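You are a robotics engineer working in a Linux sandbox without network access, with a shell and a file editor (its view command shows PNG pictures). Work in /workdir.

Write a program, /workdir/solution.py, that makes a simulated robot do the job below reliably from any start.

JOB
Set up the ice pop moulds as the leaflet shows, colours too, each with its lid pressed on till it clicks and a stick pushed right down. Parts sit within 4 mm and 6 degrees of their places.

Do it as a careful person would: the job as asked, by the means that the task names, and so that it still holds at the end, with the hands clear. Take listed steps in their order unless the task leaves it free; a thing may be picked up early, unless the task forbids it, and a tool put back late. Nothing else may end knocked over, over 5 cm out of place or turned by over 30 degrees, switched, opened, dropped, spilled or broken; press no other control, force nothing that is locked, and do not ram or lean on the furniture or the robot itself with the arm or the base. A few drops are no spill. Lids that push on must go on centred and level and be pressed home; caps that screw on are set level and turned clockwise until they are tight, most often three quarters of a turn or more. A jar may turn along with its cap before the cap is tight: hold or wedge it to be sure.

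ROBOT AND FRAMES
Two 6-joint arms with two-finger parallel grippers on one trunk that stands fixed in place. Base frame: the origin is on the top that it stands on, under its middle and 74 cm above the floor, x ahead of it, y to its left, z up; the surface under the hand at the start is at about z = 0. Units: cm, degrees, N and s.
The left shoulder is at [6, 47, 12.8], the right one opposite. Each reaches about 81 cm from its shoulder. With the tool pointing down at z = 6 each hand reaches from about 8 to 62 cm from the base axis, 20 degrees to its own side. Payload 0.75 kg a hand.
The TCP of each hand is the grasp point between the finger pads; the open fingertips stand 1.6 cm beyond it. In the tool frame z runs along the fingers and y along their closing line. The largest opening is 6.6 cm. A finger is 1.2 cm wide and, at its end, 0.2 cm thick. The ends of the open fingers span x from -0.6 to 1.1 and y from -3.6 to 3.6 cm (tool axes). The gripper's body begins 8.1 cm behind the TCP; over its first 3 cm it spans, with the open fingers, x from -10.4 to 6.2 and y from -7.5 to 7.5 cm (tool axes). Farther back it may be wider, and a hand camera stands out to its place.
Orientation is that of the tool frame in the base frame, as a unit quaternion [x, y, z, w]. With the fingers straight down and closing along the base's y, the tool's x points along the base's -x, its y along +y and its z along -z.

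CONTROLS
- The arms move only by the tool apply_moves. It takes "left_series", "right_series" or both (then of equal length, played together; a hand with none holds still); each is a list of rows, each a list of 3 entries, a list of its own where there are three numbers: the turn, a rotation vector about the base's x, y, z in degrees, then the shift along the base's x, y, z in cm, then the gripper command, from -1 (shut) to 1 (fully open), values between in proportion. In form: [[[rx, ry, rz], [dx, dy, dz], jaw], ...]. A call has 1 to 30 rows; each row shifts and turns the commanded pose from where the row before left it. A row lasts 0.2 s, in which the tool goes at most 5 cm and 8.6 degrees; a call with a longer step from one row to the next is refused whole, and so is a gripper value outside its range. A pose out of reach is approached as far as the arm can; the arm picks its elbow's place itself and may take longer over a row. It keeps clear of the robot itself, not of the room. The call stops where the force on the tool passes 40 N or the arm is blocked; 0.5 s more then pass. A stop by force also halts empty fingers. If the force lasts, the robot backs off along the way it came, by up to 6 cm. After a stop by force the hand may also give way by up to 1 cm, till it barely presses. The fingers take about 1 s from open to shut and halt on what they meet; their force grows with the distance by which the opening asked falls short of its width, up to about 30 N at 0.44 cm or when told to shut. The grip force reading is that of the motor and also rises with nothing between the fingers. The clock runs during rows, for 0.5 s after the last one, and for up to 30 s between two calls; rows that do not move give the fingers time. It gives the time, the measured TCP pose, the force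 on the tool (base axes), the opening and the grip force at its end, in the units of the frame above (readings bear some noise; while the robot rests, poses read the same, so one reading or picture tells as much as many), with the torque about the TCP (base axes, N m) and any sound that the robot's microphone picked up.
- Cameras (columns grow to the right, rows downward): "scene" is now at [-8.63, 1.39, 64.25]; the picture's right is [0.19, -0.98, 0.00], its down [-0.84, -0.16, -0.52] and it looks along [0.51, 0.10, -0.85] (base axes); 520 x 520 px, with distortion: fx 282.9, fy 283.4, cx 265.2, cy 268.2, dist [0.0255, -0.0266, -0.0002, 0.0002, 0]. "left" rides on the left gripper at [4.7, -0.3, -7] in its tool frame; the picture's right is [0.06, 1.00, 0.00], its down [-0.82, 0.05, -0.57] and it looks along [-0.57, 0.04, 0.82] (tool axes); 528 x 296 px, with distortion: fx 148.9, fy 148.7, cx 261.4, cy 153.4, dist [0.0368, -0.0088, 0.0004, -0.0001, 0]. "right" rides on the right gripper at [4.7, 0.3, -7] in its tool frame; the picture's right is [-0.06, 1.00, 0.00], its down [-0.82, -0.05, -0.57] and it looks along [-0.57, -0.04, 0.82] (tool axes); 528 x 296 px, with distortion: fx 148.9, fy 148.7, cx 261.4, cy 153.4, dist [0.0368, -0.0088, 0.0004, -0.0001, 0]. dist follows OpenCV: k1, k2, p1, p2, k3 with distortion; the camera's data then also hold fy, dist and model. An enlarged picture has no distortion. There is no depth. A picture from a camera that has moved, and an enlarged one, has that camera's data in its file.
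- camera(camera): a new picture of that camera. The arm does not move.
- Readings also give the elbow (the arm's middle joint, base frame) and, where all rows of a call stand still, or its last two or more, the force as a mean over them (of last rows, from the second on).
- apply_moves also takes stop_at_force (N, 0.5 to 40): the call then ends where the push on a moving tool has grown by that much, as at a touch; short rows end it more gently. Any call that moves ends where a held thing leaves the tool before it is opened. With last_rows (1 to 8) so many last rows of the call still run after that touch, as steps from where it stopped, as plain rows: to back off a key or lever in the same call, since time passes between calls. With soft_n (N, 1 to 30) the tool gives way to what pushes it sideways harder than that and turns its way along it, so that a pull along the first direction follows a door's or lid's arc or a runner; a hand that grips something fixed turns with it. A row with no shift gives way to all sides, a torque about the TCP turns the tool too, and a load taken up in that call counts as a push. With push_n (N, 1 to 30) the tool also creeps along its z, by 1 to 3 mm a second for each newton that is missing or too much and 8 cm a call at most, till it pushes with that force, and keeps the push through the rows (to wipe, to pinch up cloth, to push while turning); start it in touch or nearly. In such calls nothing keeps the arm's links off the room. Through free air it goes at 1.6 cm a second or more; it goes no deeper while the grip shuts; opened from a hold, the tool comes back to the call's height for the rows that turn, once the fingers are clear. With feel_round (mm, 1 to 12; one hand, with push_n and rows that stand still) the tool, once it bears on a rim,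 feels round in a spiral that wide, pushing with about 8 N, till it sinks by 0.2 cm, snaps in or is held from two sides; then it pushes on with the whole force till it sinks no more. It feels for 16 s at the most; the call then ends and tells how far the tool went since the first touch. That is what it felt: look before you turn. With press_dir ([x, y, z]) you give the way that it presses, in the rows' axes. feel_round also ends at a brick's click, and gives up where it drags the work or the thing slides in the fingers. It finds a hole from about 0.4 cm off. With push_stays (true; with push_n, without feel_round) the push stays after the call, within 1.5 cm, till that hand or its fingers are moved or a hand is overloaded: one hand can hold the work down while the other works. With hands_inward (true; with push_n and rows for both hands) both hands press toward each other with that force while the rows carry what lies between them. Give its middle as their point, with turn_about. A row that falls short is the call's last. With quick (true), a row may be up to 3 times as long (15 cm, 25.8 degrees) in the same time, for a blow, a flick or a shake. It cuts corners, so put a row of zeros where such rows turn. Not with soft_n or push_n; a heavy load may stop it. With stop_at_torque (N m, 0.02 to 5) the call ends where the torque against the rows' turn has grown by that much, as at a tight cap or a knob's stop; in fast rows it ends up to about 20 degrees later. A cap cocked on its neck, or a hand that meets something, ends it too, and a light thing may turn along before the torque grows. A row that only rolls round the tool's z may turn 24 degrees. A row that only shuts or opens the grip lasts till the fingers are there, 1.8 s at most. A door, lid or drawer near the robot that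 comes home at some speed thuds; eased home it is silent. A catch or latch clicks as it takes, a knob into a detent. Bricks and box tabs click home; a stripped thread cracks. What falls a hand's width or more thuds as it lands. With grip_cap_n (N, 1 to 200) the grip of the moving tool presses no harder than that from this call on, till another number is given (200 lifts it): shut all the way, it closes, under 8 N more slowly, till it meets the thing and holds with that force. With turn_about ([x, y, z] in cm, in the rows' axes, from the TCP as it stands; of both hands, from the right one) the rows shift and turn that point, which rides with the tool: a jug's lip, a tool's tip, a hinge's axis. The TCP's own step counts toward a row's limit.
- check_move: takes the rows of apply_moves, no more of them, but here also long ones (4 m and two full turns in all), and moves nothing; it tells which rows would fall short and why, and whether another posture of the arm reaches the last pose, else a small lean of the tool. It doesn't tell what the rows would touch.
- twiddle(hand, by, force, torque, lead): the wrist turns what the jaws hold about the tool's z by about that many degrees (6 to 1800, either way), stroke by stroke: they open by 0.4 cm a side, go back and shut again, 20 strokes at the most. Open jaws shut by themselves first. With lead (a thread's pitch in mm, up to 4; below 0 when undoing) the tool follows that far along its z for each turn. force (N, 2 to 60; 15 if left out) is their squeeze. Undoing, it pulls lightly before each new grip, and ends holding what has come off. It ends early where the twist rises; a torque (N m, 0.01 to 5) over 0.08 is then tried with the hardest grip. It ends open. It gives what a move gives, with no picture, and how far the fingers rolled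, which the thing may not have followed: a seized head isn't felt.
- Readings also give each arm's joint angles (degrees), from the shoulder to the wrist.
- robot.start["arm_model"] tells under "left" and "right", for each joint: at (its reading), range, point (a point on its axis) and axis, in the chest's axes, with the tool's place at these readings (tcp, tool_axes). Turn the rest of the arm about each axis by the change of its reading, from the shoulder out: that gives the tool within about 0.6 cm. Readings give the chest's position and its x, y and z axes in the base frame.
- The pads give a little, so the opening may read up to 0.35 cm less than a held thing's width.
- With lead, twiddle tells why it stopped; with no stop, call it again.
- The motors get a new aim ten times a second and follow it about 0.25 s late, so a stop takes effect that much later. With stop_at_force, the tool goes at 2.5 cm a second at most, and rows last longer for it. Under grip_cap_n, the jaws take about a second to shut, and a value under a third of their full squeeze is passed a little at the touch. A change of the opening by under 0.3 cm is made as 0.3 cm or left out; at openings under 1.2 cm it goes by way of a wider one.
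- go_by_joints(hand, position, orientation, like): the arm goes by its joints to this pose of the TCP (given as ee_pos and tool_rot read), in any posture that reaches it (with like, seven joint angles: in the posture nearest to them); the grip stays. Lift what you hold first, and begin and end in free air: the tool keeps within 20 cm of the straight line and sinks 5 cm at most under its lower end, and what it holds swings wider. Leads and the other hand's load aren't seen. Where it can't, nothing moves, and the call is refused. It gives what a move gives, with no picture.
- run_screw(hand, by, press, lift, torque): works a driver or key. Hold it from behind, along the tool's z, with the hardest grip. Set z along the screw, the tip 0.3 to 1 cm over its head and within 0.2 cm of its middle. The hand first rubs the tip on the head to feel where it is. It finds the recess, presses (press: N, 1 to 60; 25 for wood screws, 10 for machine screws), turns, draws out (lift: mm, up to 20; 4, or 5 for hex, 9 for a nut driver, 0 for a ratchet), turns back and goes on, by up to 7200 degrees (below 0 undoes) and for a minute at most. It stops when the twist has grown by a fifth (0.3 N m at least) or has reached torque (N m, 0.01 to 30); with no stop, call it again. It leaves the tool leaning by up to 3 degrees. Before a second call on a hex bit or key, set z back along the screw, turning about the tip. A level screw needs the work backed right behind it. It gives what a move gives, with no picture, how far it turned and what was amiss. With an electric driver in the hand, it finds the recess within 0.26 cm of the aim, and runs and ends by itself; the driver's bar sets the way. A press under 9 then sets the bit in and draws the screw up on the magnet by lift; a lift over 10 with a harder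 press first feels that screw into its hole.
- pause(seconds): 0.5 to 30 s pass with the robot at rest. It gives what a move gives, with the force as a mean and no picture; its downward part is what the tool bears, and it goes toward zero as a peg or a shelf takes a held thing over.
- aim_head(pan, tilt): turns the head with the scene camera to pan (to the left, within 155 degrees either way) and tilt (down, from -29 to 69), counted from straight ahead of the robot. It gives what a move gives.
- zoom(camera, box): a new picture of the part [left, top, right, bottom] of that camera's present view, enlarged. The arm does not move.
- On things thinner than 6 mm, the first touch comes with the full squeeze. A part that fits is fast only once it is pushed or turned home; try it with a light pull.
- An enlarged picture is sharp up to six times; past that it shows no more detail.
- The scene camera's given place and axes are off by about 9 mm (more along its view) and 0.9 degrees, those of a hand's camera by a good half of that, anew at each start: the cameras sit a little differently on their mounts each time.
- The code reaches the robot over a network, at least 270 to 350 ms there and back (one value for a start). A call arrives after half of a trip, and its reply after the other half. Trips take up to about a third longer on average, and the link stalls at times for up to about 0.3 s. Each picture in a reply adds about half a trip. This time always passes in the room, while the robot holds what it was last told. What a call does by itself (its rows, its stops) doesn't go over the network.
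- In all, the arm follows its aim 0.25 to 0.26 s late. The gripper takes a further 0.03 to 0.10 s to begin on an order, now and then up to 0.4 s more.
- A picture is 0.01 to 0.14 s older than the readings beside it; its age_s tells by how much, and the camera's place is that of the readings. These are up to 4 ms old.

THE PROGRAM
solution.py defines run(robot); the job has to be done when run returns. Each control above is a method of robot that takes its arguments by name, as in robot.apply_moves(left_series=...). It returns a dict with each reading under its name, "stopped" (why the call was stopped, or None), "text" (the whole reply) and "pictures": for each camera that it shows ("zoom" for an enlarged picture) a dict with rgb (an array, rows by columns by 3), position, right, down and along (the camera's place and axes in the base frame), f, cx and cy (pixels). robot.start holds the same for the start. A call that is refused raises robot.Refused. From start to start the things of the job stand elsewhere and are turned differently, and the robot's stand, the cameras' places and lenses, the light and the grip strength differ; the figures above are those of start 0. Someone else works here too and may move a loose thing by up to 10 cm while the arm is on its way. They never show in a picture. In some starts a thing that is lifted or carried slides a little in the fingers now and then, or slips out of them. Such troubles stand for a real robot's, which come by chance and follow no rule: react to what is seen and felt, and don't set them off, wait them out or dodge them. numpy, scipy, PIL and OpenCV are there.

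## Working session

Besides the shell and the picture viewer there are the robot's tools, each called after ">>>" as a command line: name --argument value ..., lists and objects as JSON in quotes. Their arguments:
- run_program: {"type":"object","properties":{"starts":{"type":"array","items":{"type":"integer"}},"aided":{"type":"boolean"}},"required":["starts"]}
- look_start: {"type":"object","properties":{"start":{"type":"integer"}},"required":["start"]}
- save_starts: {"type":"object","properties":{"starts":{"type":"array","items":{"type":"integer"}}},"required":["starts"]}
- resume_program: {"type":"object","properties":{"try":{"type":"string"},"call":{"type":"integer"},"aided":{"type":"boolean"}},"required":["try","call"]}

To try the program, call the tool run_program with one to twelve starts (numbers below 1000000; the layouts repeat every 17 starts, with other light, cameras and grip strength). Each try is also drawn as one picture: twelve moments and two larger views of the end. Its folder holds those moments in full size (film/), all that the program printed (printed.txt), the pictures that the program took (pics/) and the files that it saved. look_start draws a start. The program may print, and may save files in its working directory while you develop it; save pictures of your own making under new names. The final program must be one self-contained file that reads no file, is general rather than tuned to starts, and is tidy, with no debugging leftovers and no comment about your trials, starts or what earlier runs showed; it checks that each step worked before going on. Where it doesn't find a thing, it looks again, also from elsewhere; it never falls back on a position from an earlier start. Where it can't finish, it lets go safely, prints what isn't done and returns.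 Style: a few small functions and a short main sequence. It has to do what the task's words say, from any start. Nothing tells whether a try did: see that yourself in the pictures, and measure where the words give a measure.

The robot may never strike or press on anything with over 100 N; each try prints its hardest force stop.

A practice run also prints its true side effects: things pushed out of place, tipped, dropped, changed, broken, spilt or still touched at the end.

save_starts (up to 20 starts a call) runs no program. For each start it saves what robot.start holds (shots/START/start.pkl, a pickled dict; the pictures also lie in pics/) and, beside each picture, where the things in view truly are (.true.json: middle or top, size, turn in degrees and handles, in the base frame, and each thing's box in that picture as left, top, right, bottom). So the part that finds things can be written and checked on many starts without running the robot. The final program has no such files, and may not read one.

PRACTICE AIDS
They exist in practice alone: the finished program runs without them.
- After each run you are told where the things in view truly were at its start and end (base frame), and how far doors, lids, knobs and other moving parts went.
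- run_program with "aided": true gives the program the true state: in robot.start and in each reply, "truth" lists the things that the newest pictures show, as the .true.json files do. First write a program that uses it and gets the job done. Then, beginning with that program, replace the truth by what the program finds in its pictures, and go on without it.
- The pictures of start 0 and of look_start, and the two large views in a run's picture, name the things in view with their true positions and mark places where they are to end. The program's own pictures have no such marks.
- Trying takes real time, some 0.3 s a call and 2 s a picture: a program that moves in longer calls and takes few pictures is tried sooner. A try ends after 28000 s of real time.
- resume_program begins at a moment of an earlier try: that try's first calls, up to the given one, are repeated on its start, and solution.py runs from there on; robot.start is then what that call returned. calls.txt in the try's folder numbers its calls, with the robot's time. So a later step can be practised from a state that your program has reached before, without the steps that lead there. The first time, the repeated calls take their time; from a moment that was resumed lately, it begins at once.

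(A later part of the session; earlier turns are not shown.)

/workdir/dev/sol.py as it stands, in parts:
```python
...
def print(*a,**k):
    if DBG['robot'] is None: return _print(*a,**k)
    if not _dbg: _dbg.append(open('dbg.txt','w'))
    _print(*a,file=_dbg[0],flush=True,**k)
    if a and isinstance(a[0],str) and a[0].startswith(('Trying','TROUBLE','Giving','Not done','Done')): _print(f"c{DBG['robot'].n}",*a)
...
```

View /workdir/dev/a.png

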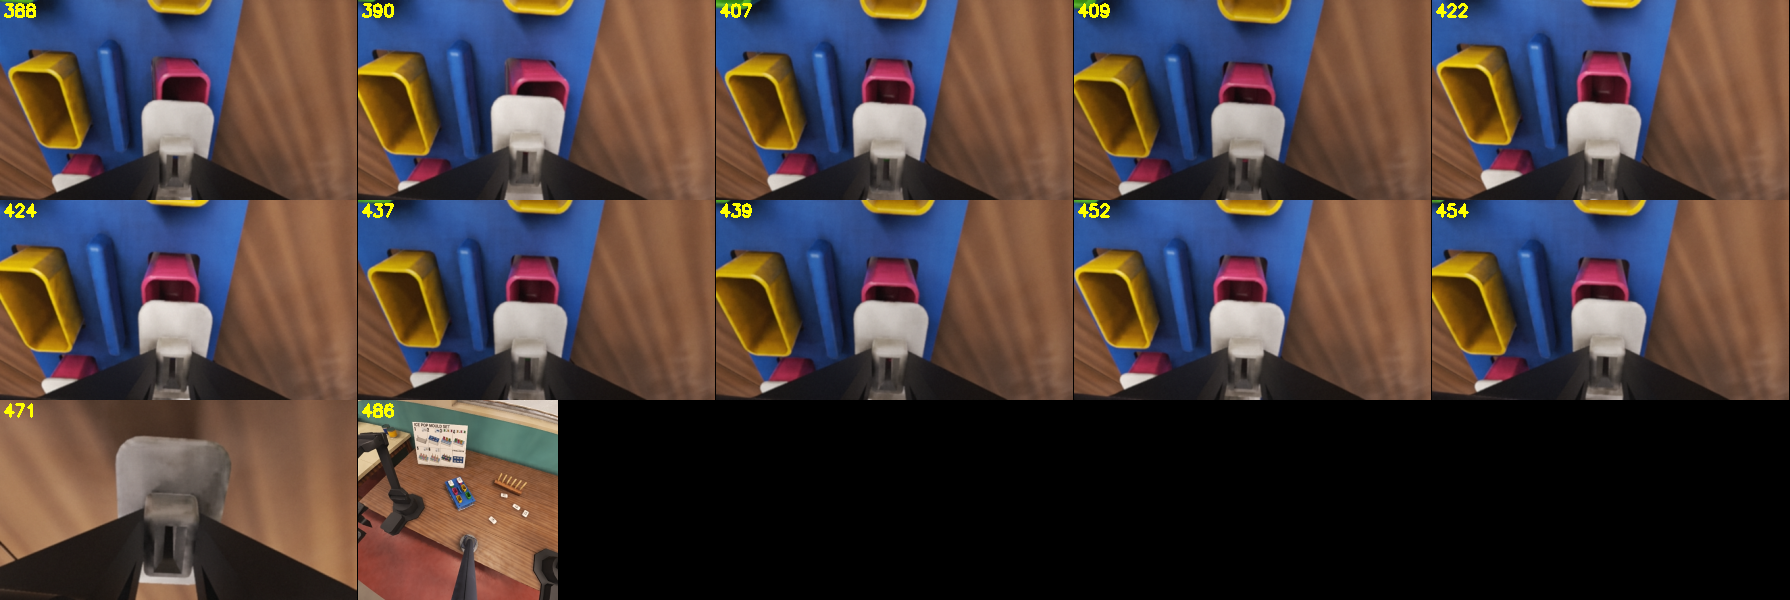

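View /workdir/dev/b.png

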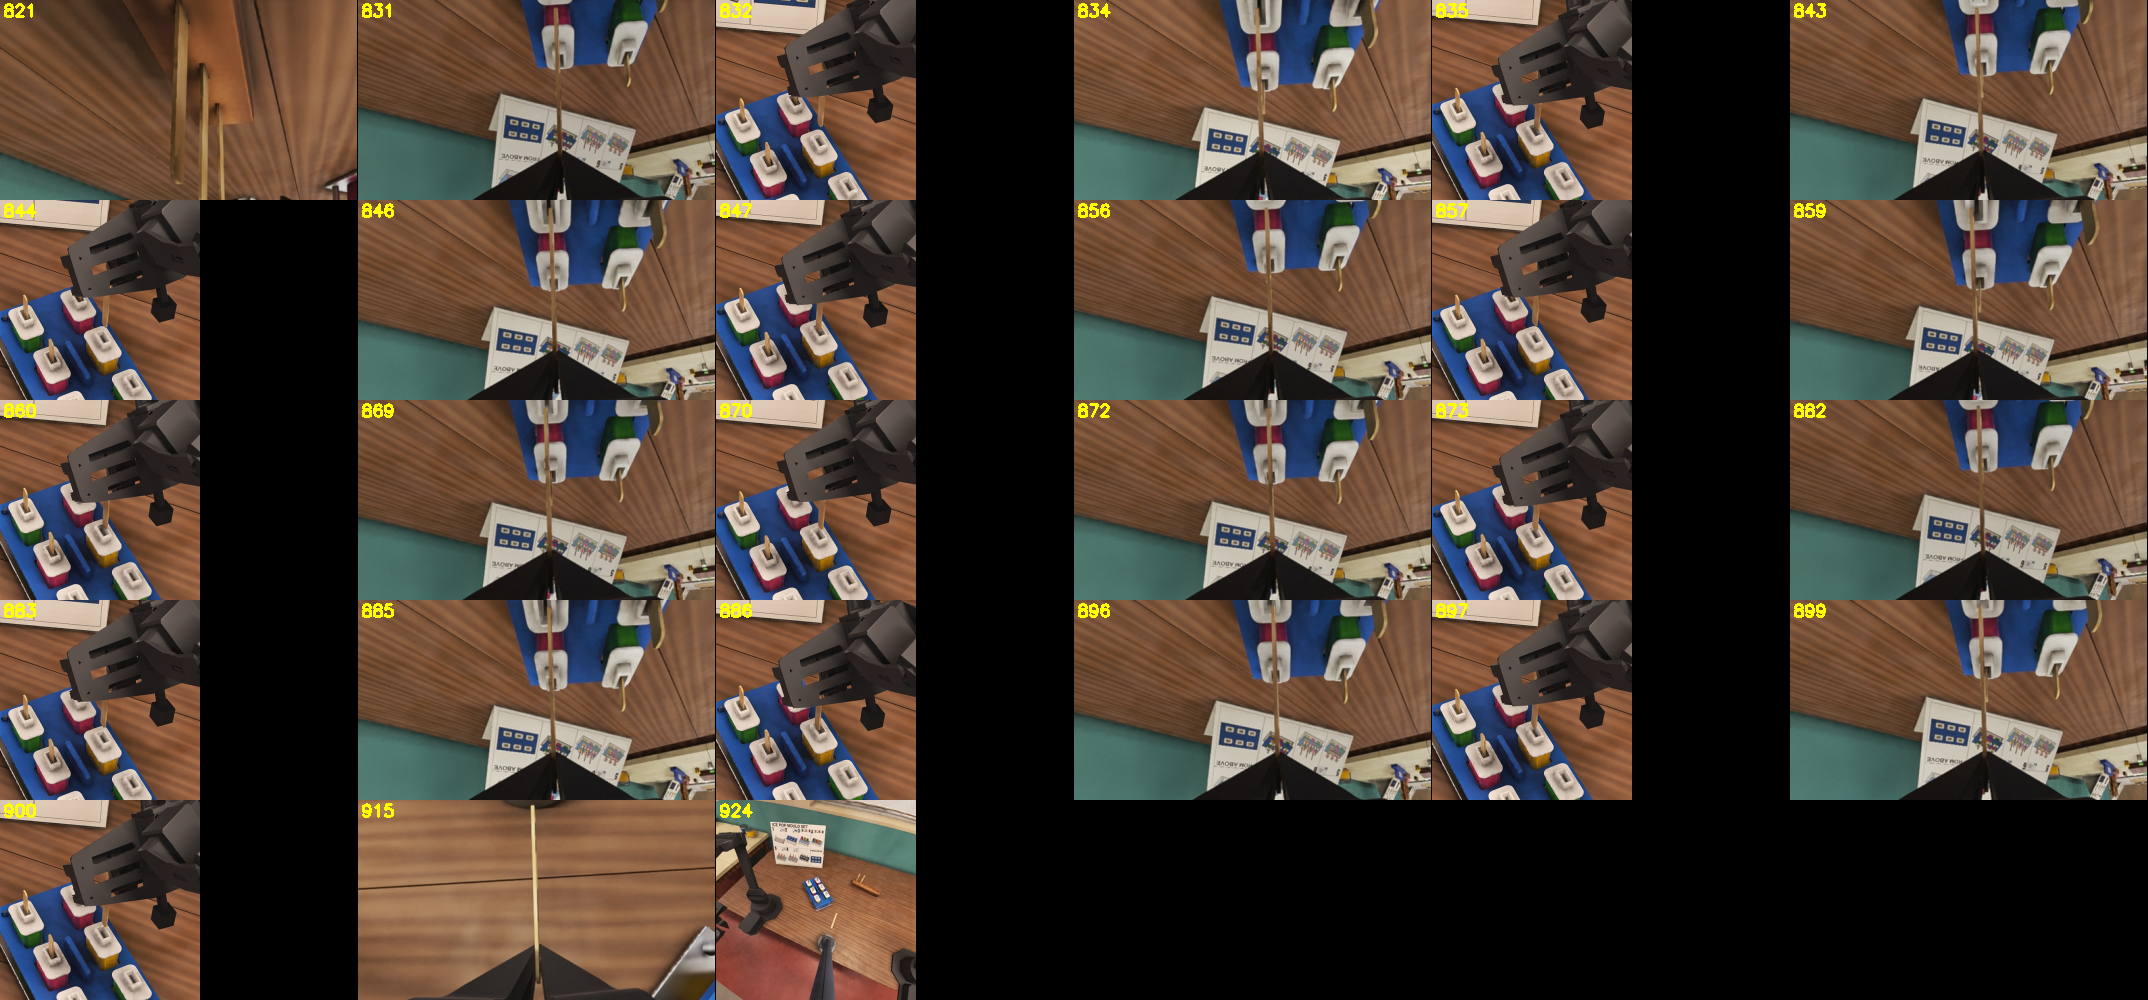

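>>> run_program --starts '[612,613,614,615,616,618,629,630,631,632,633,628]'

```text
start 612: the program ran to its end; ended at 1110 s after 585 calls; force stops 0; side effects: none; picture: runs/040_start612/film.png
truly, at the start (base frame, cm): ice pop mould stand middle [25.3, 9.3, 3.1], turned -88.0 degrees; mould holder middle [44.2, 13.5, 1.2], turned -98.0 degrees; pink ice pop mould middle [26.5, 52.2, 3.6], turned -77.0 degrees; yellow ice pop mould middle [10.5, 16.1, 3.6], turned 154.0 degrees; green ice pop mould middle [13.6, 24.5, 3.6], turned 94.0 degrees; green ice pop mould middle [20.3, 39.3, 3.6], turned -44.0 degrees; pink ice pop mould middle [46.8, 34.3, 3.6], turned 71.0 degrees; yellow ice pop mould middle [24.6, 26.2, 3.6], turned 37.0 degrees; ice pop stick middle [39.1, -15.6, 6.3], turned -67.0 degrees; ice pop stick middle [40.7, -18.6, 6.3], turned -67.0 degrees; ice pop stick middle [42.0, -21.7, 6.3], turned -67.0 degrees; ice pop stick middle [43.1, -25.0, 6.3], turned -67.0 degrees; ice pop stick middle [44.7, -28.0, 6.3], turned -67.0 degrees; ice pop stick middle [46.0, -31.1, 6.3], turned -67.0 degrees; mould lid middle [17.6, -9.1, 1.1], turned 109.0 degrees; mould lid middle [12.7, -17.8, 1.1], turned -112.0 degrees
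truly, at the end (base frame, cm): ice pop mould stand middle [25.3, 9.3, 3.1], turned -88.0 degrees; mould holder middle [25.2, 9.3, 6.2], turned 93.0 degrees; pink ice pop mould middle [21.8, 9.1, 4.4], turned 93.0 degrees; yellow ice pop mould middle [28.7, 9.5, 4.4], turned -87.0 degrees; green ice pop mould middle [28.9, 2.5, 4.4], turned -87.0 degrees; green ice pop mould middle [21.5, 15.9, 4.4], turned 92.0 degrees; pink ice pop mould middle [28.2, 16.3, 4.4], turned -87.0 degrees; yellow ice pop mould middle [22.0, 2.2, 4.4], turned -87.0 degrees; ice pop stick middle [22.0, 2.1, 6.9], turned -88.0 degrees; ice pop stick middle [28.9, 2.5, 6.9], turned -86.0 degrees; ice pop stick middle [21.9, 9.0, 6.9], turned -87.0 degrees; ice pop stick middle [28.7, 9.4, 6.9], turned -88.0 degrees; ice pop stick middle [21.5, 15.9, 6.9], turned -87.0 degrees; ice pop stick middle [28.2, 16.4, 6.9], turned 93.0 degrees; mould lid middle [28.2, 16.3, 8.5], turned -87.0 degrees; mould lid middle [21.8, 9.1, 8.5], turned -87.0 degrees
Done: six moulds stand in the holder with lids and sticks.

start 613: the program ran to its end; ended at 1105 s after 623 calls; force stops 0; side effects: none; picture: runs/040_start613/film.png
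truly, at the start (base frame, cm): ice pop mould stand middle [28.8, 9.2, 3.1], turned 78.0 degrees; mould holder middle [49.9, 0.1, 1.2], turned -89.0 degrees; pink ice pop mould middle [23.1, 36.5, 3.6], turned -106.0 degrees; yellow ice pop mould middle [22.6, 26.2, 3.6], turned -103.0 degrees; green ice pop mould middle [30.2, 36.5, 3.6], turned 157.0 degrees; green ice pop mould middle [43.3, 40.7, 3.6], turned -17.0 degrees; pink ice pop mould middle [22.2, 50.0, 3.6], turned 172.0 degrees; yellow ice pop mould middle [40.6, 30.0, 3.6], turned -1.0 degrees; ice pop stick middle [49.6, -17.5, 6.3], turned -84.0 degrees; ice pop stick middle [50.2, -20.9, 6.3], turned -84.0 degrees; ice pop stick middle [50.6, -24.3, 6.3], turned -84.0 degrees; ice pop stick middle [50.7, -27.7, 6.3], turned -84.0 degrees; ice pop stick middle [51.3, -31.0, 6.3], turned -84.0 degrees; ice pop stick middle [51.6, -34.4, 6.3], turned -84.0 degrees; mould lid middle [26.4, -9.2, 1.1], turned -85.0 degrees; mould lid middle [18.0, -18.4, 1.1], turned -118.0 degrees
truly, at the end (base frame, cm): ice pop mould stand middle [28.8, 9.2, 3.1], turned 78.0 degrees; mould holder middle [28.9, 9.2, 6.2], turned -102.0 degrees; pink ice pop mould middle [33.5, 15.2, 4.4], turned -102.0 degrees; yellow ice pop mould middle [24.1, 3.2, 4.4], turned -102.0 degrees; green ice pop mould middle [27.0, 16.6, 4.4], turned -102.0 degrees; green ice pop mould middle [30.7, 1.8, 4.4], turned 77.0 degrees; pink ice pop mould middle [25.5, 9.8, 4.4], turned 78.0 degrees; yellow ice pop mould middle [32.3, 8.5, 4.4], turned -102.0 degrees; ice pop stick middle [24.1, 3.2, 6.9], turned -103.0 degrees; ice pop stick middle [30.7, 1.8, 6.9], turned -103.0 degrees; ice pop stick middle [25.5, 9.7, 6.9], turned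 -102.0 degrees; ice pop stick middle [32.2, 8.5, 6.9], turned -102.0 degrees; ice pop stick middle [27.0, 16.5, 6.9], turned -102.0 degrees; ice pop stick middle [33.5, 15.2, 6.9], turned -102.0 degrees; mould lid middle [33.5, 15.2, 8.5], turned -102.0 degrees; mould lid middle [30.7, 1.8, 8.5], turned -103.0 degrees
Done: six moulds stand in the holder with lids and sticks.

start 614: the program ran to its end; ended at 1129 s after 637 calls; force stops 0; side effects: none; picture: runs/040_start614/film.png
truly, at the start (base frame, cm): ice pop mould stand middle [16.1, 11.8, 3.1], turned 89.0 degrees; mould holder middle [53.9, -2.5, 1.2], turned -180.0 degrees; pink ice pop mould middle [23.9, 29.4, 3.6], turned 79.0 degrees; yellow ice pop mould middle [28.2, 15.8, 3.6], turned -91.0 degrees; green ice pop mould middle [42.9, 28.0, 3.6], turned 32.0 degrees; green ice pop mould middle [29.8, 33.1, 3.6], turned -20.0 degrees; pink ice pop mould middle [31.2, 43.4, 3.6], turned -57.0 degrees; yellow ice pop mould middle [39.3, 11.9, 3.6], turned -115.0 degrees; ice pop stick middle [45.3, -18.1, 6.3], turned -59.0 degrees; ice pop stick middle [47.2, -20.9, 6.3], turned -59.0 degrees; ice pop stick middle [48.9, -23.9, 6.3], turned -59.0 degrees; ice pop stick middle [50.5, -26.9, 6.3], turned -59.0 degrees; ice pop stick middle [52.4, -29.7, 6.3], turned -59.0 degrees; ice pop stick middle [54.1, -32.7, 6.3], turned -59.0 degrees; mould lid middle [21.5, -6.3, 1.1], turned 115.0 degrees; mould lid middle [26.4, -22.8, 1.1], turned 70.0 degrees
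truly, at the end (base frame, cm): ice pop mould stand middle [16.1, 11.8, 3.1], turned 89.0 degrees; mould holder middle [16.1, 11.8, 6.2], turned -91.0 degrees; pink ice pop mould middle [12.8, 11.8, 4.4], turned -91.0 degrees; yellow ice pop mould middle [12.6, 4.9, 4.4], turned 88.0 degrees; green ice pop mould middle [19.4, 4.8, 4.4], turned -91.0 degrees; green ice pop mould middle [12.8, 18.6, 4.4], turned -91.0 degrees; pink ice pop mould middle [19.6, 18.5, 4.4], turned -92.0 degrees; yellow ice pop mould middle [19.5, 11.7, 4.4], turned -91.0 degrees; ice pop stick middle [12.6, 4.9, 6.9], turned -92.0 degrees; ice pop stick middle [19.4, 4.8, 6.9], turned -91.0 degrees; ice pop stick middle [12.9, 11.7, 6.9], turned -91.0 degrees; ice pop stick middle [19.6, 11.7, 6.9], turned -91.0 degrees; ice pop stick middle [12.8, 18.6, 6.9], turned -92.0 degrees; ice pop stick middle [19.7, 18.6, 6.9], turned -92.0 degrees; mould lid middle [12.8, 18.6, 8.5], turned 88.0 degrees; mould lid middle [19.4, 4.8, 8.5], turned 89.0 degrees
Done: six moulds stand in the holder with lids and sticks.

start 615: the program ran to its end; ended at 1179 s after 614 calls; force stops 0; side effects: none; picture: runs/040_start615/film.png
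truly, at the start (base frame, cm): ice pop mould stand middle [21.3, 5.0, 3.1], turned -90.0 degrees; mould holder middle [40.7, 3.8, 1.2], turned -104.0 degrees; pink ice pop mould middle [19.5, 37.7, 3.6], turned -80.0 degrees; yellow ice pop mould middle [6.3, 23.2, 3.6], turned 95.0 degrees; green ice pop mould middle [22.4, 28.9, 3.6], turned -99.0 degrees; green ice pop mould middle [27.7, 35.9, 3.6], turned 55.0 degrees; pink ice pop mould middle [29.5, 47.0, 3.6], turned -9.0 degrees; yellow ice pop mould middle [32.4, 22.7, 3.6], turned 117.0 degrees; ice pop stick middle [37.3, -16.5, 6.3], turned -100.0 degrees; ice pop stick middle [36.9, -19.9, 6.3], turned -100.0 degrees; ice pop stick middle [36.3, -23.2, 6.3], turned -100.0 degrees; ice pop stick middle [35.4, -26.5, 6.3], turned -100.0 degrees; ice pop stick middle [35.1, -29.9, 6.3], turned -100.0 degrees; ice pop stick middle [34.5, -33.3, 6.3], turned -100.0 degrees; mould lid middle [9.3, -10.7, 1.1], turned -121.0 degrees; mould lid middle [10.9, -21.1, 1.1], turned -100.0 degrees
truly, at the end (base frame, cm): ice pop mould stand middle [21.3, 4.8, 3.1], turned -90.0 degrees; mould holder middle [21.3, 4.8, 6.2], turned -90.0 degrees; pink ice pop mould middle [17.9, 4.7, 4.4], turned 90.0 degrees; yellow ice pop mould middle [18.0, -2.0, 4.4], turned 90.0 degrees; green ice pop mould middle [24.8, -1.9, 4.4], turned 90.0 degrees; green ice pop mould middle [18.0, 11.6, 4.4], turned 90.0 degrees; pink ice pop mould middle [24.6, 11.7, 4.4], turned -90.0 degrees; yellow ice pop mould middle [24.7, 4.8, 4.4], turned 91.0 degrees; ice pop stick middle [18.1, -2.0, 6.9], turned -91.0 degrees; ice pop stick middle [24.8, -2.0, 6.9], turned 90.0 degrees; ice pop stick middle [18.0, 4.7, 6.9], turned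 -90.0 degrees; ice pop stick middle [24.7, 4.7, 6.9], turned -89.0 degrees; ice pop stick middle [18.0, 11.6, 6.9], turned -90.0 degrees; ice pop stick middle [24.6, 11.7, 6.9], turned 90.0 degrees; mould lid middle [24.6, 11.7, 8.5], turned -90.0 degrees; mould lid middle [17.9, 4.7, 8.5], turned -90.0 degrees
Trying again: the wood stick has slipped out of the fingers.
Done: six moulds stand in the holder with lids and sticks.

start 616: the program ran to its end; ended at 1148 s after 596 calls; force stops 0; side effects: none; picture: runs/040_start616/film.png
truly, at the start (base frame, cm): ice pop mould stand middle [22.7, 5.3, 3.1], turned 174.0 degrees; mould holder middle [50.1, 6.3, 1.2], turned 63.0 degrees; pink ice pop mould middle [20.6, 47.5, 3.6], turned 133.0 degrees; yellow ice pop mould middle [24.0, 17.9, 3.6], turned 26.0 degrees; green ice pop mould middle [13.0, 25.9, 3.6], turned 128.0 degrees; green ice pop mould middle [27.7, 40.6, 3.6], turned 77.0 degrees; pink ice pop mould middle [27.1, 49.8, 3.6], turned -178.0 degrees; yellow ice pop mould middle [37.4, 26.6, 3.6], turned 53.0 degrees; ice pop stick middle [52.3, -18.3, 6.3], turned -103.0 degrees; ice pop stick middle [51.8, -21.6, 6.3], turned -103.0 degrees; ice pop stick middle [51.1, -25.0, 6.3], turned -103.0 degrees; ice pop stick middle [50.1, -28.2, 6.3], turned -103.0 degrees; ice pop stick middle [49.6, -31.6, 6.3], turned -103.0 degrees; ice pop stick middle [48.9, -34.9, 6.3], turned -103.0 degrees; mould lid middle [17.9, -13.8, 1.1], turned -35.0 degrees; mould lid middle [21.2, -24.2, 1.1], turned -87.0 degrees
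truly, at the end (base frame, cm): ice pop mould stand middle [22.7, 5.3, 3.1], turned 174.0 degrees; mould holder middle [22.6, 5.3, 6.2], turned -6.0 degrees; pink ice pop mould middle [22.1, 1.9, 4.4], turned 174.0 degrees; yellow ice pop mould middle [22.9, 8.6, 4.4], turned 174.0 degrees; green ice pop mould middle [29.6, 7.9, 4.4], turned -6.0 degrees; green ice pop mould middle [15.3, 2.6, 4.4], turned -6.0 degrees; pink ice pop mould middle [16.2, 9.4, 4.4], turned -7.0 degrees; yellow ice pop mould middle [28.9, 1.1, 4.4], turned -6.0 degrees; ice pop stick middle [22.9, 8.5, 6.9], turned -6.0 degrees; ice pop stick middle [15.3, 2.6, 6.9], turned 174.0 degrees; ice pop stick middle [22.2, 1.9, 6.9], turned 174.0 degrees; ice pop stick middle [16.3, 9.4, 6.9], turned 173.0 degrees; mould lid middle [29.6, 7.9, 8.5], turned 173.0 degrees; mould lid middle [15.3, 2.6, 8.5], turned 174.0 degrees; mould lid middle [16.2, 9.4, 8.5], turned -7.0 degrees; mould lid middle [22.9, 8.6, 8.5], turned -6.0 degrees
Trying again: the fingers did not get hold of the white lid.
Done: six moulds stand in the holder with lids and sticks.

start 618: the program ran to its end; ended at 1466 s after 779 calls; force stops 0; side effects: none; picture: runs/040_start618/film.png
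truly, at the start (base frame, cm): ice pop mould stand middle [29.9, 18.8, 3.1], turned -131.0 degrees; mould holder middle [57.4, 9.2, 1.2], turned -10.0 degrees; pink ice pop mould middle [18.1, 65.8, 3.6], turned 25.0 degrees; yellow ice pop mould middle [23.8, 42.0, 3.6], turned 97.0 degrees; green ice pop mould middle [30.6, 43.8, 3.6], turned 126.0 degrees; green ice pop mould middle [37.7, 44.3, 3.6], turned -162.0 degrees; pink ice pop mould middle [31.9, 50.4, 3.6], turned -83.0 degrees; yellow ice pop mould middle [39.6, 37.6, 3.6], turned -10.0 degrees; ice pop stick middle [51.8, -4.5, 6.3], turned -96.0 degrees; ice pop stick middle [51.7, -7.9, 6.3], turned -96.0 degrees; ice pop stick middle [51.3, -11.2, 6.3], turned -96.0 degrees; ice pop stick middle [50.7, -14.6, 6.3], turned -96.0 degrees; ice pop stick middle [50.6, -18.0, 6.3], turned -96.0 degrees; ice pop stick middle [50.2, -21.4, 6.3], turned -96.0 degrees; mould lid middle [14.7, -5.5, 1.1], turned -108.0 degrees; mould lid middle [20.8, -9.5, 1.1], turned -116.0 degrees
truly, at the end (base frame, cm): ice pop mould stand middle [29.9, 18.8, 3.1], turned -131.0 degrees; mould holder middle [29.9, 18.9, 6.2], turned -131.0 degrees; pink ice pop mould middle [27.4, 21.1, 4.4], turned 49.0 degrees; yellow ice pop mould middle [22.8, 16.1, 4.4], turned 49.0 degrees; green ice pop mould middle [31.6, 26.2, 4.4], turned 49.0 degrees; green ice pop mould middle [28.1, 11.4, 4.4], turned -130.0 degrees; pink ice pop mould middle [36.9, 21.9, 4.4], turned -131.0 degrees; yellow ice pop mould middle [32.3, 16.6, 4.4], turned 49.0 degrees; ice pop stick middle [28.0, 11.5, 6.9], turned -130.0 degrees; ice pop stick middle [22.8, 16.1, 6.9], turned -130.0 degrees; ice pop stick middle [32.3, 16.7, 6.9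], turned -131.0 degrees; ice pop stick middle [27.4, 21.1, 6.9], turned 49.0 degrees; ice pop stick middle [36.9, 21.9, 6.9], turned -131.0 degrees; ice pop stick middle [31.6, 26.2, 6.9], turned -132.0 degrees; mould lid middle [31.6, 26.2, 8.5], turned -131.0 degrees; mould lid middle [27.4, 21.1, 8.5], turned 49.0 degrees
Trying again: the fingers did not get hold of the wood stick.
Done: six moulds stand in the holder with lids and sticks.

start 629: the program ran to its end; ended at 1084 s after 598 calls; force stops 0; side effects: none; picture: runs/040_start629/film.png
truly, at the start (base frame, cm): ice pop mould stand middle [25.3, 9.3, 3.1], turned -88.0 degrees; mould holder middle [44.2, 13.5, 1.2], turned -98.0 degrees; pink ice pop mould middle [26.5, 52.3, 3.6], turned -77.0 degrees; yellow ice pop mould middle [10.5, 16.2, 3.6], turned 154.0 degrees; green ice pop mould middle [13.6, 24.5, 3.6], turned 94.0 degrees; green ice pop mould middle [20.3, 39.3, 3.6], turned -44.0 degrees; pink ice pop mould middle [46.8, 34.3, 3.6], turned 71.0 degrees; yellow ice pop mould middle [24.6, 26.2, 3.6], turned 37.0 degrees; ice pop stick middle [39.1, -15.6, 6.3], turned -67.0 degrees; ice pop stick middle [40.7, -18.6, 6.3], turned -67.0 degrees; ice pop stick middle [42.0, -21.7, 6.3], turned -67.0 degrees; ice pop stick middle [43.1, -24.9, 6.3], turned -67.0 degrees; ice pop stick middle [44.7, -28.0, 6.3], turned -67.0 degrees; ice pop stick middle [46.0, -31.1, 6.3], turned -67.0 degrees; mould lid middle [17.6, -9.1, 1.1], turned 109.0 degrees; mould lid middle [12.7, -17.8, 1.1], turned -112.0 degrees
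truly, at the end (base frame, cm): ice pop mould stand middle [25.3, 9.3, 3.1], turned -88.0 degrees; mould holder middle [25.3, 9.3, 6.2], turned 92.0 degrees; pink ice pop mould middle [21.9, 9.2, 4.4], turned 93.0 degrees; yellow ice pop mould middle [28.8, 9.5, 4.4], turned -87.0 degrees; green ice pop mould middle [29.1, 2.6, 4.4], turned -86.0 degrees; green ice pop mould middle [21.7, 16.0, 4.4], turned 93.0 degrees; pink ice pop mould middle [28.4, 16.4, 4.4], turned -88.0 degrees; yellow ice pop mould middle [22.2, 2.4, 4.4], turned -87.0 degrees; ice pop stick middle [22.2, 2.4, 6.9], turned -88.0 degrees; ice pop stick middle [29.0, 2.6, 6.9], turned -87.0 degrees; ice pop stick middle [21.9, 9.2, 6.9], turned -86.0 degrees; ice pop stick middle [28.9, 9.5, 6.9], turned -86.0 degrees; ice pop stick middle [21.8, 16.0, 6.9], turned -87.0 degrees; ice pop stick middle [28.5, 16.4, 6.9], turned 91.0 degrees; mould lid middle [28.4, 16.4, 8.5], turned -88.0 degrees; mould lid middle [21.9, 9.2, 8.5], turned -87.0 degrees
Done: six moulds stand in the holder with lids and sticks.

start 630: the program ran to its end; ended at 1130 s after 621 calls; force stops 0; side effects: none; picture: runs/040_start630/film.png
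truly, at the start (base frame, cm): ice pop mould stand middle [28.8, 9.2, 3.1], turned 78.0 degrees; mould holder middle [49.9, 0.1, 1.2], turned -89.0 degrees; pink ice pop mould middle [23.1, 36.5, 3.6], turned -106.0 degrees; yellow ice pop mould middle [22.6, 26.2, 3.6], turned -102.0 degrees; green ice pop mould middle [30.2, 36.5, 3.6], turned 157.0 degrees; green ice pop mould middle [43.3, 40.7, 3.6], turned -17.0 degrees; pink ice pop mould middle [22.2, 50.0, 3.6], turned 172.0 degrees; yellow ice pop mould middle [40.6, 30.0, 3.6], turned -1.0 degrees; ice pop stick middle [49.6, -17.5, 6.3], turned -84.0 degrees; ice pop stick middle [50.2, -20.9, 6.3], turned -84.0 degrees; ice pop stick middle [50.6, -24.3, 6.3], turned -84.0 degrees; ice pop stick middle [50.7, -27.7, 6.3], turned -84.0 degrees; ice pop stick middle [51.3, -31.0, 6.3], turned -84.0 degrees; ice pop stick middle [51.6, -34.4, 6.3], turned -84.0 degrees; mould lid middle [26.4, -9.2, 1.1], turned -85.0 degrees; mould lid middle [18.0, -18.4, 1.1], turned -118.0 degrees
truly, at the end (base frame, cm): ice pop mould stand middle [28.7, 9.3, 3.1], turned 78.0 degrees; mould holder middle [28.7, 9.4, 6.2], turned -102.0 degrees; pink ice pop mould middle [33.4, 15.4, 4.4], turned -102.0 degrees; yellow ice pop mould middle [32.0, 8.7, 4.4], turned 78.0 degrees; green ice pop mould middle [26.7, 16.7, 4.4], turned 78.0 degrees; green ice pop mould middle [30.6, 2.0, 4.4], turned -102.0 degrees; pink ice pop mould middle [25.4, 10.1, 4.4], turned 78.0 degrees; yellow ice pop mould middle [24.1, 3.4, 4.4], turned 79.0 degrees; ice pop stick middle [24.1, 3.4, 6.9], turned -101.0 degrees; ice pop stick middle [30.6, 2.0, 6.9], turned -101.0 degrees; ice pop stick middle [25.3, 10.0, 6.9], turned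 -102.0 degrees; ice pop stick middle [32.0, 8.6, 6.9], turned -102.0 degrees; ice pop stick middle [26.6, 16.6, 6.9], turned -103.0 degrees; ice pop stick middle [33.4, 15.5, 6.9], turned -102.0 degrees; mould lid middle [33.4, 15.4, 8.5], turned -101.0 degrees; mould lid middle [30.6, 2.0, 8.5], turned -101.0 degrees
Done: six moulds stand in the holder with lids and sticks.

start 631: the program ran to its end; ended at 1136 s after 645 calls; force stops 0; side effects: none; picture: runs/040_start631/film.png
truly, at the start (base frame, cm): ice pop mould stand middle [16.1, 11.8, 3.1], turned 89.0 degrees; mould holder middle [53.9, -2.5, 1.2], turned -180.0 degrees; pink ice pop mould middle [23.9, 29.4, 3.6], turned 79.0 degrees; yellow ice pop mould middle [28.2, 15.8, 3.6], turned -91.0 degrees; green ice pop mould middle [42.9, 28.0, 3.6], turned 32.0 degrees; green ice pop mould middle [29.8, 33.1, 3.6], turned -20.0 degrees; pink ice pop mould middle [31.2, 43.4, 3.6], turned -57.0 degrees; yellow ice pop mould middle [39.3, 11.9, 3.6], turned -115.0 degrees; ice pop stick middle [45.3, -18.1, 6.3], turned -59.0 degrees; ice pop stick middle [47.2, -20.9, 6.3], turned -59.0 degrees; ice pop stick middle [48.9, -23.9, 6.3], turned -59.0 degrees; ice pop stick middle [50.5, -26.9, 6.3], turned -59.0 degrees; ice pop stick middle [52.4, -29.7, 6.3], turned -59.0 degrees; ice pop stick middle [54.1, -32.7, 6.3], turned -59.0 degrees; mould lid middle [21.5, -6.3, 1.1], turned 115.0 degrees; mould lid middle [26.4, -22.8, 1.1], turned 70.0 degrees
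truly, at the end (base frame, cm): ice pop mould stand middle [16.1, 11.8, 3.1], turned 89.0 degrees; mould holder middle [16.1, 11.8, 6.2], turned -91.0 degrees; pink ice pop mould middle [12.7, 11.8, 4.4], turned -91.0 degrees; yellow ice pop mould middle [12.6, 5.0, 4.4], turned 89.0 degrees; green ice pop mould middle [19.4, 4.9, 4.4], turned -91.0 degrees; green ice pop mould middle [12.9, 18.7, 4.4], turned -91.0 degrees; pink ice pop mould middle [19.6, 18.5, 4.4], turned 89.0 degrees; yellow ice pop mould middle [19.6, 11.7, 4.4], turned -90.0 degrees; ice pop stick middle [12.6, 5.0, 6.9], turned -91.0 degrees; ice pop stick middle [12.8, 18.7, 6.9], turned 89.0 degrees; ice pop stick middle [19.4, 4.8, 6.9], turned -91.0 degrees; ice pop stick middle [12.7, 11.8, 6.9], turned -90.0 degrees; ice pop stick middle [19.6, 18.5, 6.9], turned -91.0 degrees; ice pop stick middle [19.5, 11.7, 6.9], turned -90.0 degrees; mould lid middle [12.9, 18.7, 8.5], turned 89.0 degrees; mould lid middle [19.4, 4.9, 8.5], turned 89.0 degrees
Trying again: the fingers did not get hold of the white lid.
Done: six moulds stand in the holder with lids and sticks.

start 632: the program ran to its end; ended at 1128 s after 614 calls; force stops 0; side effects: none; picture: runs/040_start632/film.png
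truly, at the start (base frame, cm): ice pop mould stand middle [21.3, 5.0, 3.1], turned -90.0 degrees; mould holder middle [40.7, 3.8, 1.2], turned -104.0 degrees; pink ice pop mould middle [19.5, 37.7, 3.6], turned -80.0 degrees; yellow ice pop mould middle [6.3, 23.2, 3.6], turned 95.0 degrees; green ice pop mould middle [22.4, 28.9, 3.6], turned -99.0 degrees; green ice pop mould middle [27.7, 35.9, 3.6], turned 55.0 degrees; pink ice pop mould middle [29.5, 47.0, 3.6], turned -9.0 degrees; yellow ice pop mould middle [32.4, 22.7, 3.6], turned 117.0 degrees; ice pop stick middle [37.3, -16.5, 6.3], turned -100.0 degrees; ice pop stick middle [36.9, -19.9, 6.3], turned -100.0 degrees; ice pop stick middle [36.3, -23.2, 6.3], turned -100.0 degrees; ice pop stick middle [35.4, -26.5, 6.3], turned -100.0 degrees; ice pop stick middle [35.1, -29.9, 6.3], turned -100.0 degrees; ice pop stick middle [34.5, -33.3, 6.3], turned -100.0 degrees; mould lid middle [9.3, -10.7, 1.1], turned -121.0 degrees; mould lid middle [10.9, -21.1, 1.1], turned -100.0 degrees
truly, at the end (base frame, cm): ice pop mould stand middle [21.3, 5.0, 3.1], turned -90.0 degrees; mould holder middle [21.3, 5.0, 6.2], turned -90.0 degrees; pink ice pop mould middle [17.8, 4.9, 4.4], turned 90.0 degrees; yellow ice pop mould middle [18.0, -1.8, 4.4], turned 89.0 degrees; green ice pop mould middle [24.7, -1.8, 4.4], turned -91.0 degrees; green ice pop mould middle [17.9, 11.8, 4.4], turned 89.0 degrees; pink ice pop mould middle [24.8, 11.9, 4.4], turned 90.0 degrees; yellow ice pop mould middle [24.7, 5.1, 4.4], turned -90.0 degrees; ice pop stick middle [17.9, -1.8, 6.9], turned -91.0 degrees; ice pop stick middle [24.7, -1.8, 6.9], turned -90.0 degrees; ice pop stick middle [17.8, 4.9, 6.9], turned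 -90.0 degrees; ice pop stick middle [24.7, 5.0, 6.9], turned -90.0 degrees; ice pop stick middle [17.8, 11.7, 6.9], turned -91.0 degrees; ice pop stick middle [24.8, 11.9, 6.9], turned -90.0 degrees; mould lid middle [24.8, 11.9, 8.5], turned 90.0 degrees; mould lid middle [17.8, 4.9, 8.5], turned -90.0 degrees
Trying again: the fingers did not get hold of the white lid.
Done: six moulds stand in the holder with lids and sticks.

start 633: the program ran to its end; ended at 1488 s after 863 calls; force stops 0; side effects: none; picture: runs/040_start633/film.png
truly, at the start (base frame, cm): ice pop mould stand middle [22.7, 5.3, 3.1], turned 174.0 degrees; mould holder middle [50.1, 6.3, 1.2], turned 63.0 degrees; pink ice pop mould middle [20.6, 47.5, 3.6], turned 133.0 degrees; yellow ice pop mould middle [24.0, 17.9, 3.6], turned 26.0 degrees; green ice pop mould middle [13.0, 25.9, 3.6], turned 128.0 degrees; green ice pop mould middle [27.7, 40.6, 3.6], turned 77.0 degrees; pink ice pop mould middle [27.1, 49.8, 3.6], turned -178.0 degrees; yellow ice pop mould middle [37.4, 26.6, 3.6], turned 53.0 degrees; ice pop stick middle [52.3, -18.3, 6.3], turned -103.0 degrees; ice pop stick middle [51.8, -21.6, 6.3], turned -103.0 degrees; ice pop stick middle [51.1, -25.0, 6.3], turned -103.0 degrees; ice pop stick middle [50.1, -28.2, 6.3], turned -103.0 degrees; ice pop stick middle [49.6, -31.6, 6.3], turned -103.0 degrees; ice pop stick middle [48.9, -34.9, 6.3], turned -103.0 degrees; mould lid middle [17.9, -13.8, 1.1], turned -35.0 degrees; mould lid middle [21.2, -24.2, 1.1], turned -87.0 degrees
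truly, at the end (base frame, cm): ice pop mould stand middle [22.7, 5.3, 3.1], turned 174.0 degrees; mould holder middle [22.6, 5.3, 6.2], turned 173.0 degrees; pink ice pop mould middle [22.2, 1.8, 4.4], turned -7.0 degrees; yellow ice pop mould middle [23.1, 8.7, 4.4], turned -5.0 degrees; green ice pop mould middle [29.7, 7.9, 4.4], turned 174.0 degrees; green ice pop mould middle [15.3, 2.7, 4.4], turned 174.0 degrees; pink ice pop mould middle [16.2, 9.4, 4.4], turned 174.0 degrees; yellow ice pop mould middle [29.1, 1.2, 4.4], turned 173.0 degrees; ice pop stick middle [23.1, 8.7, 6.9], turned -5.0 degrees; ice pop stick middle [16.3, 9.5, 6.9], turned -6.0 degrees; ice pop stick middle [15.3, 2.7, 6.9], turned -6.0 degrees; ice pop stick middle [22.2, 1.9, 6.9], turned 174.0 degrees; mould lid middle [29.7, 7.9, 8.5], turned -7.0 degrees; mould lid middle [15.3, 2.7, 8.5], turned -6.0 degrees; mould lid middle [16.2, 9.4, 8.5], turned 174.0 degrees; mould lid middle [29.1, 1.2, 8.5], turned 173.0 degrees
Trying again: the white lid does not go into its place.
Done: six moulds stand in the holder with lids and sticks.

start 628: the program ran to its end; ended at 1233 s after 659 calls; force stops 0; side effects: none; picture: runs/040_start628/film.png
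truly, at the start (base frame, cm): ice pop mould stand middle [23.3, -2.7, 3.1], turned -6.0 degrees; mould holder middle [55.5, -20.7, 1.2], turned -60.0 degrees; pink ice pop mould middle [20.3, 17.7, 3.6], turned 163.0 degrees; yellow ice pop mould middle [33.2, 9.0, 3.6], turned -20.0 degrees; green ice pop mould middle [29.9, 14.9, 3.6], turned 163.0 degrees; green ice pop mould middle [43.1, 10.0, 3.6], turned 88.0 degrees; pink ice pop mould middle [31.2, 23.2, 3.6], turned 8.0 degrees; yellow ice pop mould middle [36.8, -14.2, 3.6], turned -3.0 degrees; ice pop stick middle [49.9, -38.6, 6.3], turned -81.0 degrees; ice pop stick middle [50.7, -41.9, 6.3], turned -81.0 degrees; ice pop stick middle [51.2, -45.3, 6.3], turned -81.0 degrees; ice pop stick middle [51.5, -48.7, 6.3], turned -81.0 degrees; ice pop stick middle [52.3, -52.0, 6.3], turned -81.0 degrees; ice pop stick middle [52.9, -55.3, 6.3], turned -81.0 degrees; mould lid middle [35.7, -28.0, 1.1], turned -108.0 degrees; mould lid middle [29.8, -46.3, 1.1], turned -62.0 degrees
truly, at the end (base frame, cm): ice pop mould stand middle [23.3, -2.7, 3.1], turned -6.0 degrees; mould holder middle [23.3, -2.6, 6.2], turned -6.0 degrees; pink ice pop mould middle [17.0, 1.4, 4.4], turned -6.0 degrees; yellow ice pop mould middle [23.6, 0.7, 4.4], turned -6.0 degrees; green ice pop mould middle [16.2, -5.3, 4.4], turned 174.0 degrees; green ice pop mould middle [30.4, -0.1, 4.4], turned 174.0 degrees; pink ice pop mould middle [22.8, -6.1, 4.4], turned 174.0 degrees; yellow ice pop mould middle [29.5, -6.8, 4.4], turned -6.0 degrees; ice pop stick middle [16.2, -5.3, 6.9], turned -6.0 degrees; ice pop stick middle [22.8, -6.1, 6.9], turned -6.0 degrees; ice pop stick middle [16.9, 1.3, 6.9], turned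 -6.0 degrees; ice pop stick middle [23.5, 0.6, 6.9], turned 174.0 degrees; mould lid middle [23.6, 0.7, 8.5], turned -5.0 degrees; mould lid middle [29.5, -6.8, 8.5], turned -6.0 degrees; mould lid middle [16.2, -5.3, 8.5], turned 174.0 degrees; mould lid middle [30.4, -0.1, 8.5], turned -6.0 degrees
Trying again: the fingers did not get hold of the white lid.
Done: six moulds stand in the holder with lids and sticks.
```

```bash
cd /workdir; md5sum solution.py runs/040_start612/solution.py; cat runs/039_*/printed.txt runs/040_*/printed.txt | sort | uniq -c; echo "tries with a retry:"; grep -l Trying runs/039_*/printed.txt runs/040_*/printed.txt | wc -l; grep -l slipped runs/039_*/printed.txt runs/040_*/printed.txt | wc -l
python3 - <<'EOF'
import cv2,glob,numpy as np
ims=[]
for r in sorted(glob.glob('/workdir/runs/040_start*')):
    f=sorted(glob.glob(r+'/pics/*scene*.png'),key=lambda p:int(p.split('/')[-1].split('_')[0]))[-1]
    im=cv2.imread(f)[110:400,120:410]; im=cv2.resize(im,(435,435),interpolation=cv2.INTER_CUBIC); cv2.putText(im,r[-3:],(4,20),0,.7,(0,255,255),2); ims.append(im)
cv2.imwrite('/workdir/dev/a.png',np.vstack([np.hstack(ims[i:i+4]) for i in (0,4,8)]))
# start, stand x y turn, then moulds in the reported order: pink yellow green green pink yellow
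D="""600 31.2 5.9 -91 27.8 5.8 34.6 5.9 34.6 -1.1 27.9 12.7 34.8 12.7 27.8 -0.8
601 29.9 18.8 -131 27.4 21.0 22.8 16.0 31.7 26.3 28.0 11.5 36.9 21.8 32.5 16.5
602 22.9 -4.8 -62 22.6 2.7 25.9 -3.2 16.7 -0.5 29.0 -9.2 19.8 -6.6 23.1 -12.4
603 19.9 4.4 -127 26.6 7.8 13.0 0.8 18.5 -3.3 21.2 12.0 17.0 6.4 22.5 2.3
604 22.7 9.8 -151 30.3 10.2 15.1 9.4 27.0 16.1 18.4 3.4 21.0 12.8 24.5 7.0
605 20.7 7.3 45 18.3 9.7 23.2 4.9 23.3 14.5 18.3 -0.1 27.9 9.7 13.5 4.8
606 28.1 1.4 -155 26.6 4.4 20.4 1.4 32.8 7.3 23.4 -4.8 35.6 1.2 29.5 -1.9
607 18.5 0.2 -67 18.8 7.8 17.9 -7.5 12.6 5.3 24.1 -4.8 15.2 -1.2 21.5 1.4
608 21.3 5.0 -90 24.6 11.8 24.7 5.0 17.9 11.8 24.7 -1.8 17.9 4.9 17.8 -1.8
609 25.6 2.4 -52 22.8 0.2 28.3 4.5 18.6 5.6 32.4 -0.9 23.9 9.9 27.0 -5.2
610 23.0 13.3 -174 22.6 16.7 15.9 16.0 29.3 17.3 16.6 9.2 30.2 10.6 23.4 9.9
611 23.3 -2.7 -6 17.0 1.5 23.7 0.6 16.3 -5.5 30.4 0.0 22.8 -6.2 29.6 -6.9
612 25.3 9.3 -88 21.8 9.1 28.7 9.5 28.9 2.5 21.5 15.9 28.2 16.3 22.0 2.2
613 28.8 9.2 78 33.5 15.2 24.1 3.2 27.0 16.6 30.7 1.8 25.5 9.8 32.3 8.5
614 16.1 11.8 89 12.8 11.8 12.6 4.9 19.4 4.8 12.8 18.6 19.6 18.5 19.5 11.7
615 21.3 4.8 -90 17.9 4.7 18.0 -2.0 24.8 -1.9 18.0 11.6 24.6 11.7 24.7 4.8
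616 22.7 5.3 174 22.1 1.9 22.9 8.6 29.6 7.9 15.3 2.6 16.2 9.4 28.9 1.1
618 29.9 18.8 -131 27.4 21.1 22.8 16.1 31.6 26.2 28.1 11.4 36.9 21.9 32.3 16.6
629 25.3 9.3 -88 21.9 9.2 28.8 9.5 29.1 2.6 21.7 16.0 28.4 16.4 22.2 2.4
630 28.7 9.3 78 33.4 15.4 32.0 8.7 26.7 16.7 30.6 2.0 25.4 10.1 24.1 3.4
631 16.1 11.8 89 12.7 11.8 12.6 5.0 19.4 4.9 12.9 18.7 19.6 18.5 19.6 11.7
632 21.3 5.0 -90 17.8 4.9 18.0 -1.8 24.7 -1.8 17.9 11.8 24.8 11.9 24.7 5.1
633 22.7 5.3 174 22.2 1.8 23.1 8.7 29.7 7.9 15.3 2.7 16.2 9.4 29.1 1.2
628 23.3 -2.7 -6 17.0 1.4 23.6 0.7 16.2 -5.3 30.4 -0.1 22.8 -6.1 29.5 -6.8"""
S=np.array([(x,y) for y in (3.4,-3.4) for x in (-6.8,0,6.8)])
for l in D.split('\n'):
    v=np.array(l.split(),float); a=np.radians(v[3]); a+=np.pi*(np.sin(a)>0)
    Q=(v[4:].reshape(6,2)-v[1:3])@np.array([[np.cos(a),-np.sin(a)],[np.sin(a),np.cos(a)]])
    d=np.linalg.norm(Q[None]-S[:,None],axis=2); o=''.join('pyggpy'[i] for i in d.argmin(1))
    print(int(v[0]),o[:3],o[3:],round(d.min(1).max()*10,1),'mm',end=' | ')
EOF
```

```text
a2f6c0b09057dbf4a817a8bb540f527b  solution.py
a2f6c0b09057dbf4a817a8bb540f527b  runs/040_start612/solution.py
     24 Done: six moulds stand in the holder with lids and sticks.
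      1 Trying again: the blue holder has slipped out of the fingers.
      1 Trying again: the fingers did not get hold of the blue holder.
     11 Trying again: the fingers did not get hold of the white lid.
      1 Trying again: the fingers did not get hold of the wood stick.
      2 Trying again: the white lid does not go into its place.
      1 Trying again: the wood stick does not go into its place.
      5 Trying again: the wood stick has slipped out of the fingers.
      1 Trying again: the yellow mould has slipped out of the fingers.
tries with a retry:
16
4
600 pyg gpy 1.9 mm | 601 pyg gpy 1.7 mm | 602 pyg gpy 2.3 mm | 603 pyg gpy 2.3 mm | 604 pyg gpy 2.3 mm | 605 pyg gpy 2.0 mm | 606 pyg gpy 2.5 mm | 607 pyg gpy 2.0 mm | 608 pyg gpy 1.0 mm | 609 pyg gpy 2.0 mm | 610 pyg gpy 1.4 mm | 611 pyg gpy 1.9 mm | 612 pyg gpy 2.7 mm | 613 pyg gpy 1.7 mm | 614 pyg gpy 1.6 mm | 615 pyg gpy 1.4 mm | 616 pyg gpy 2.8 mm | 618 pyg gpy 2.1 mm | 629 pyg gpy 2.0 mm | 630 pyg gpy 1.6 mm | 631 pyg gpy 1.1 mm | 632 pyg gpy 1.4 mm | 633 pyg gpy 2.9 mm | 628 pyg gpy 2.1 mm | 
```

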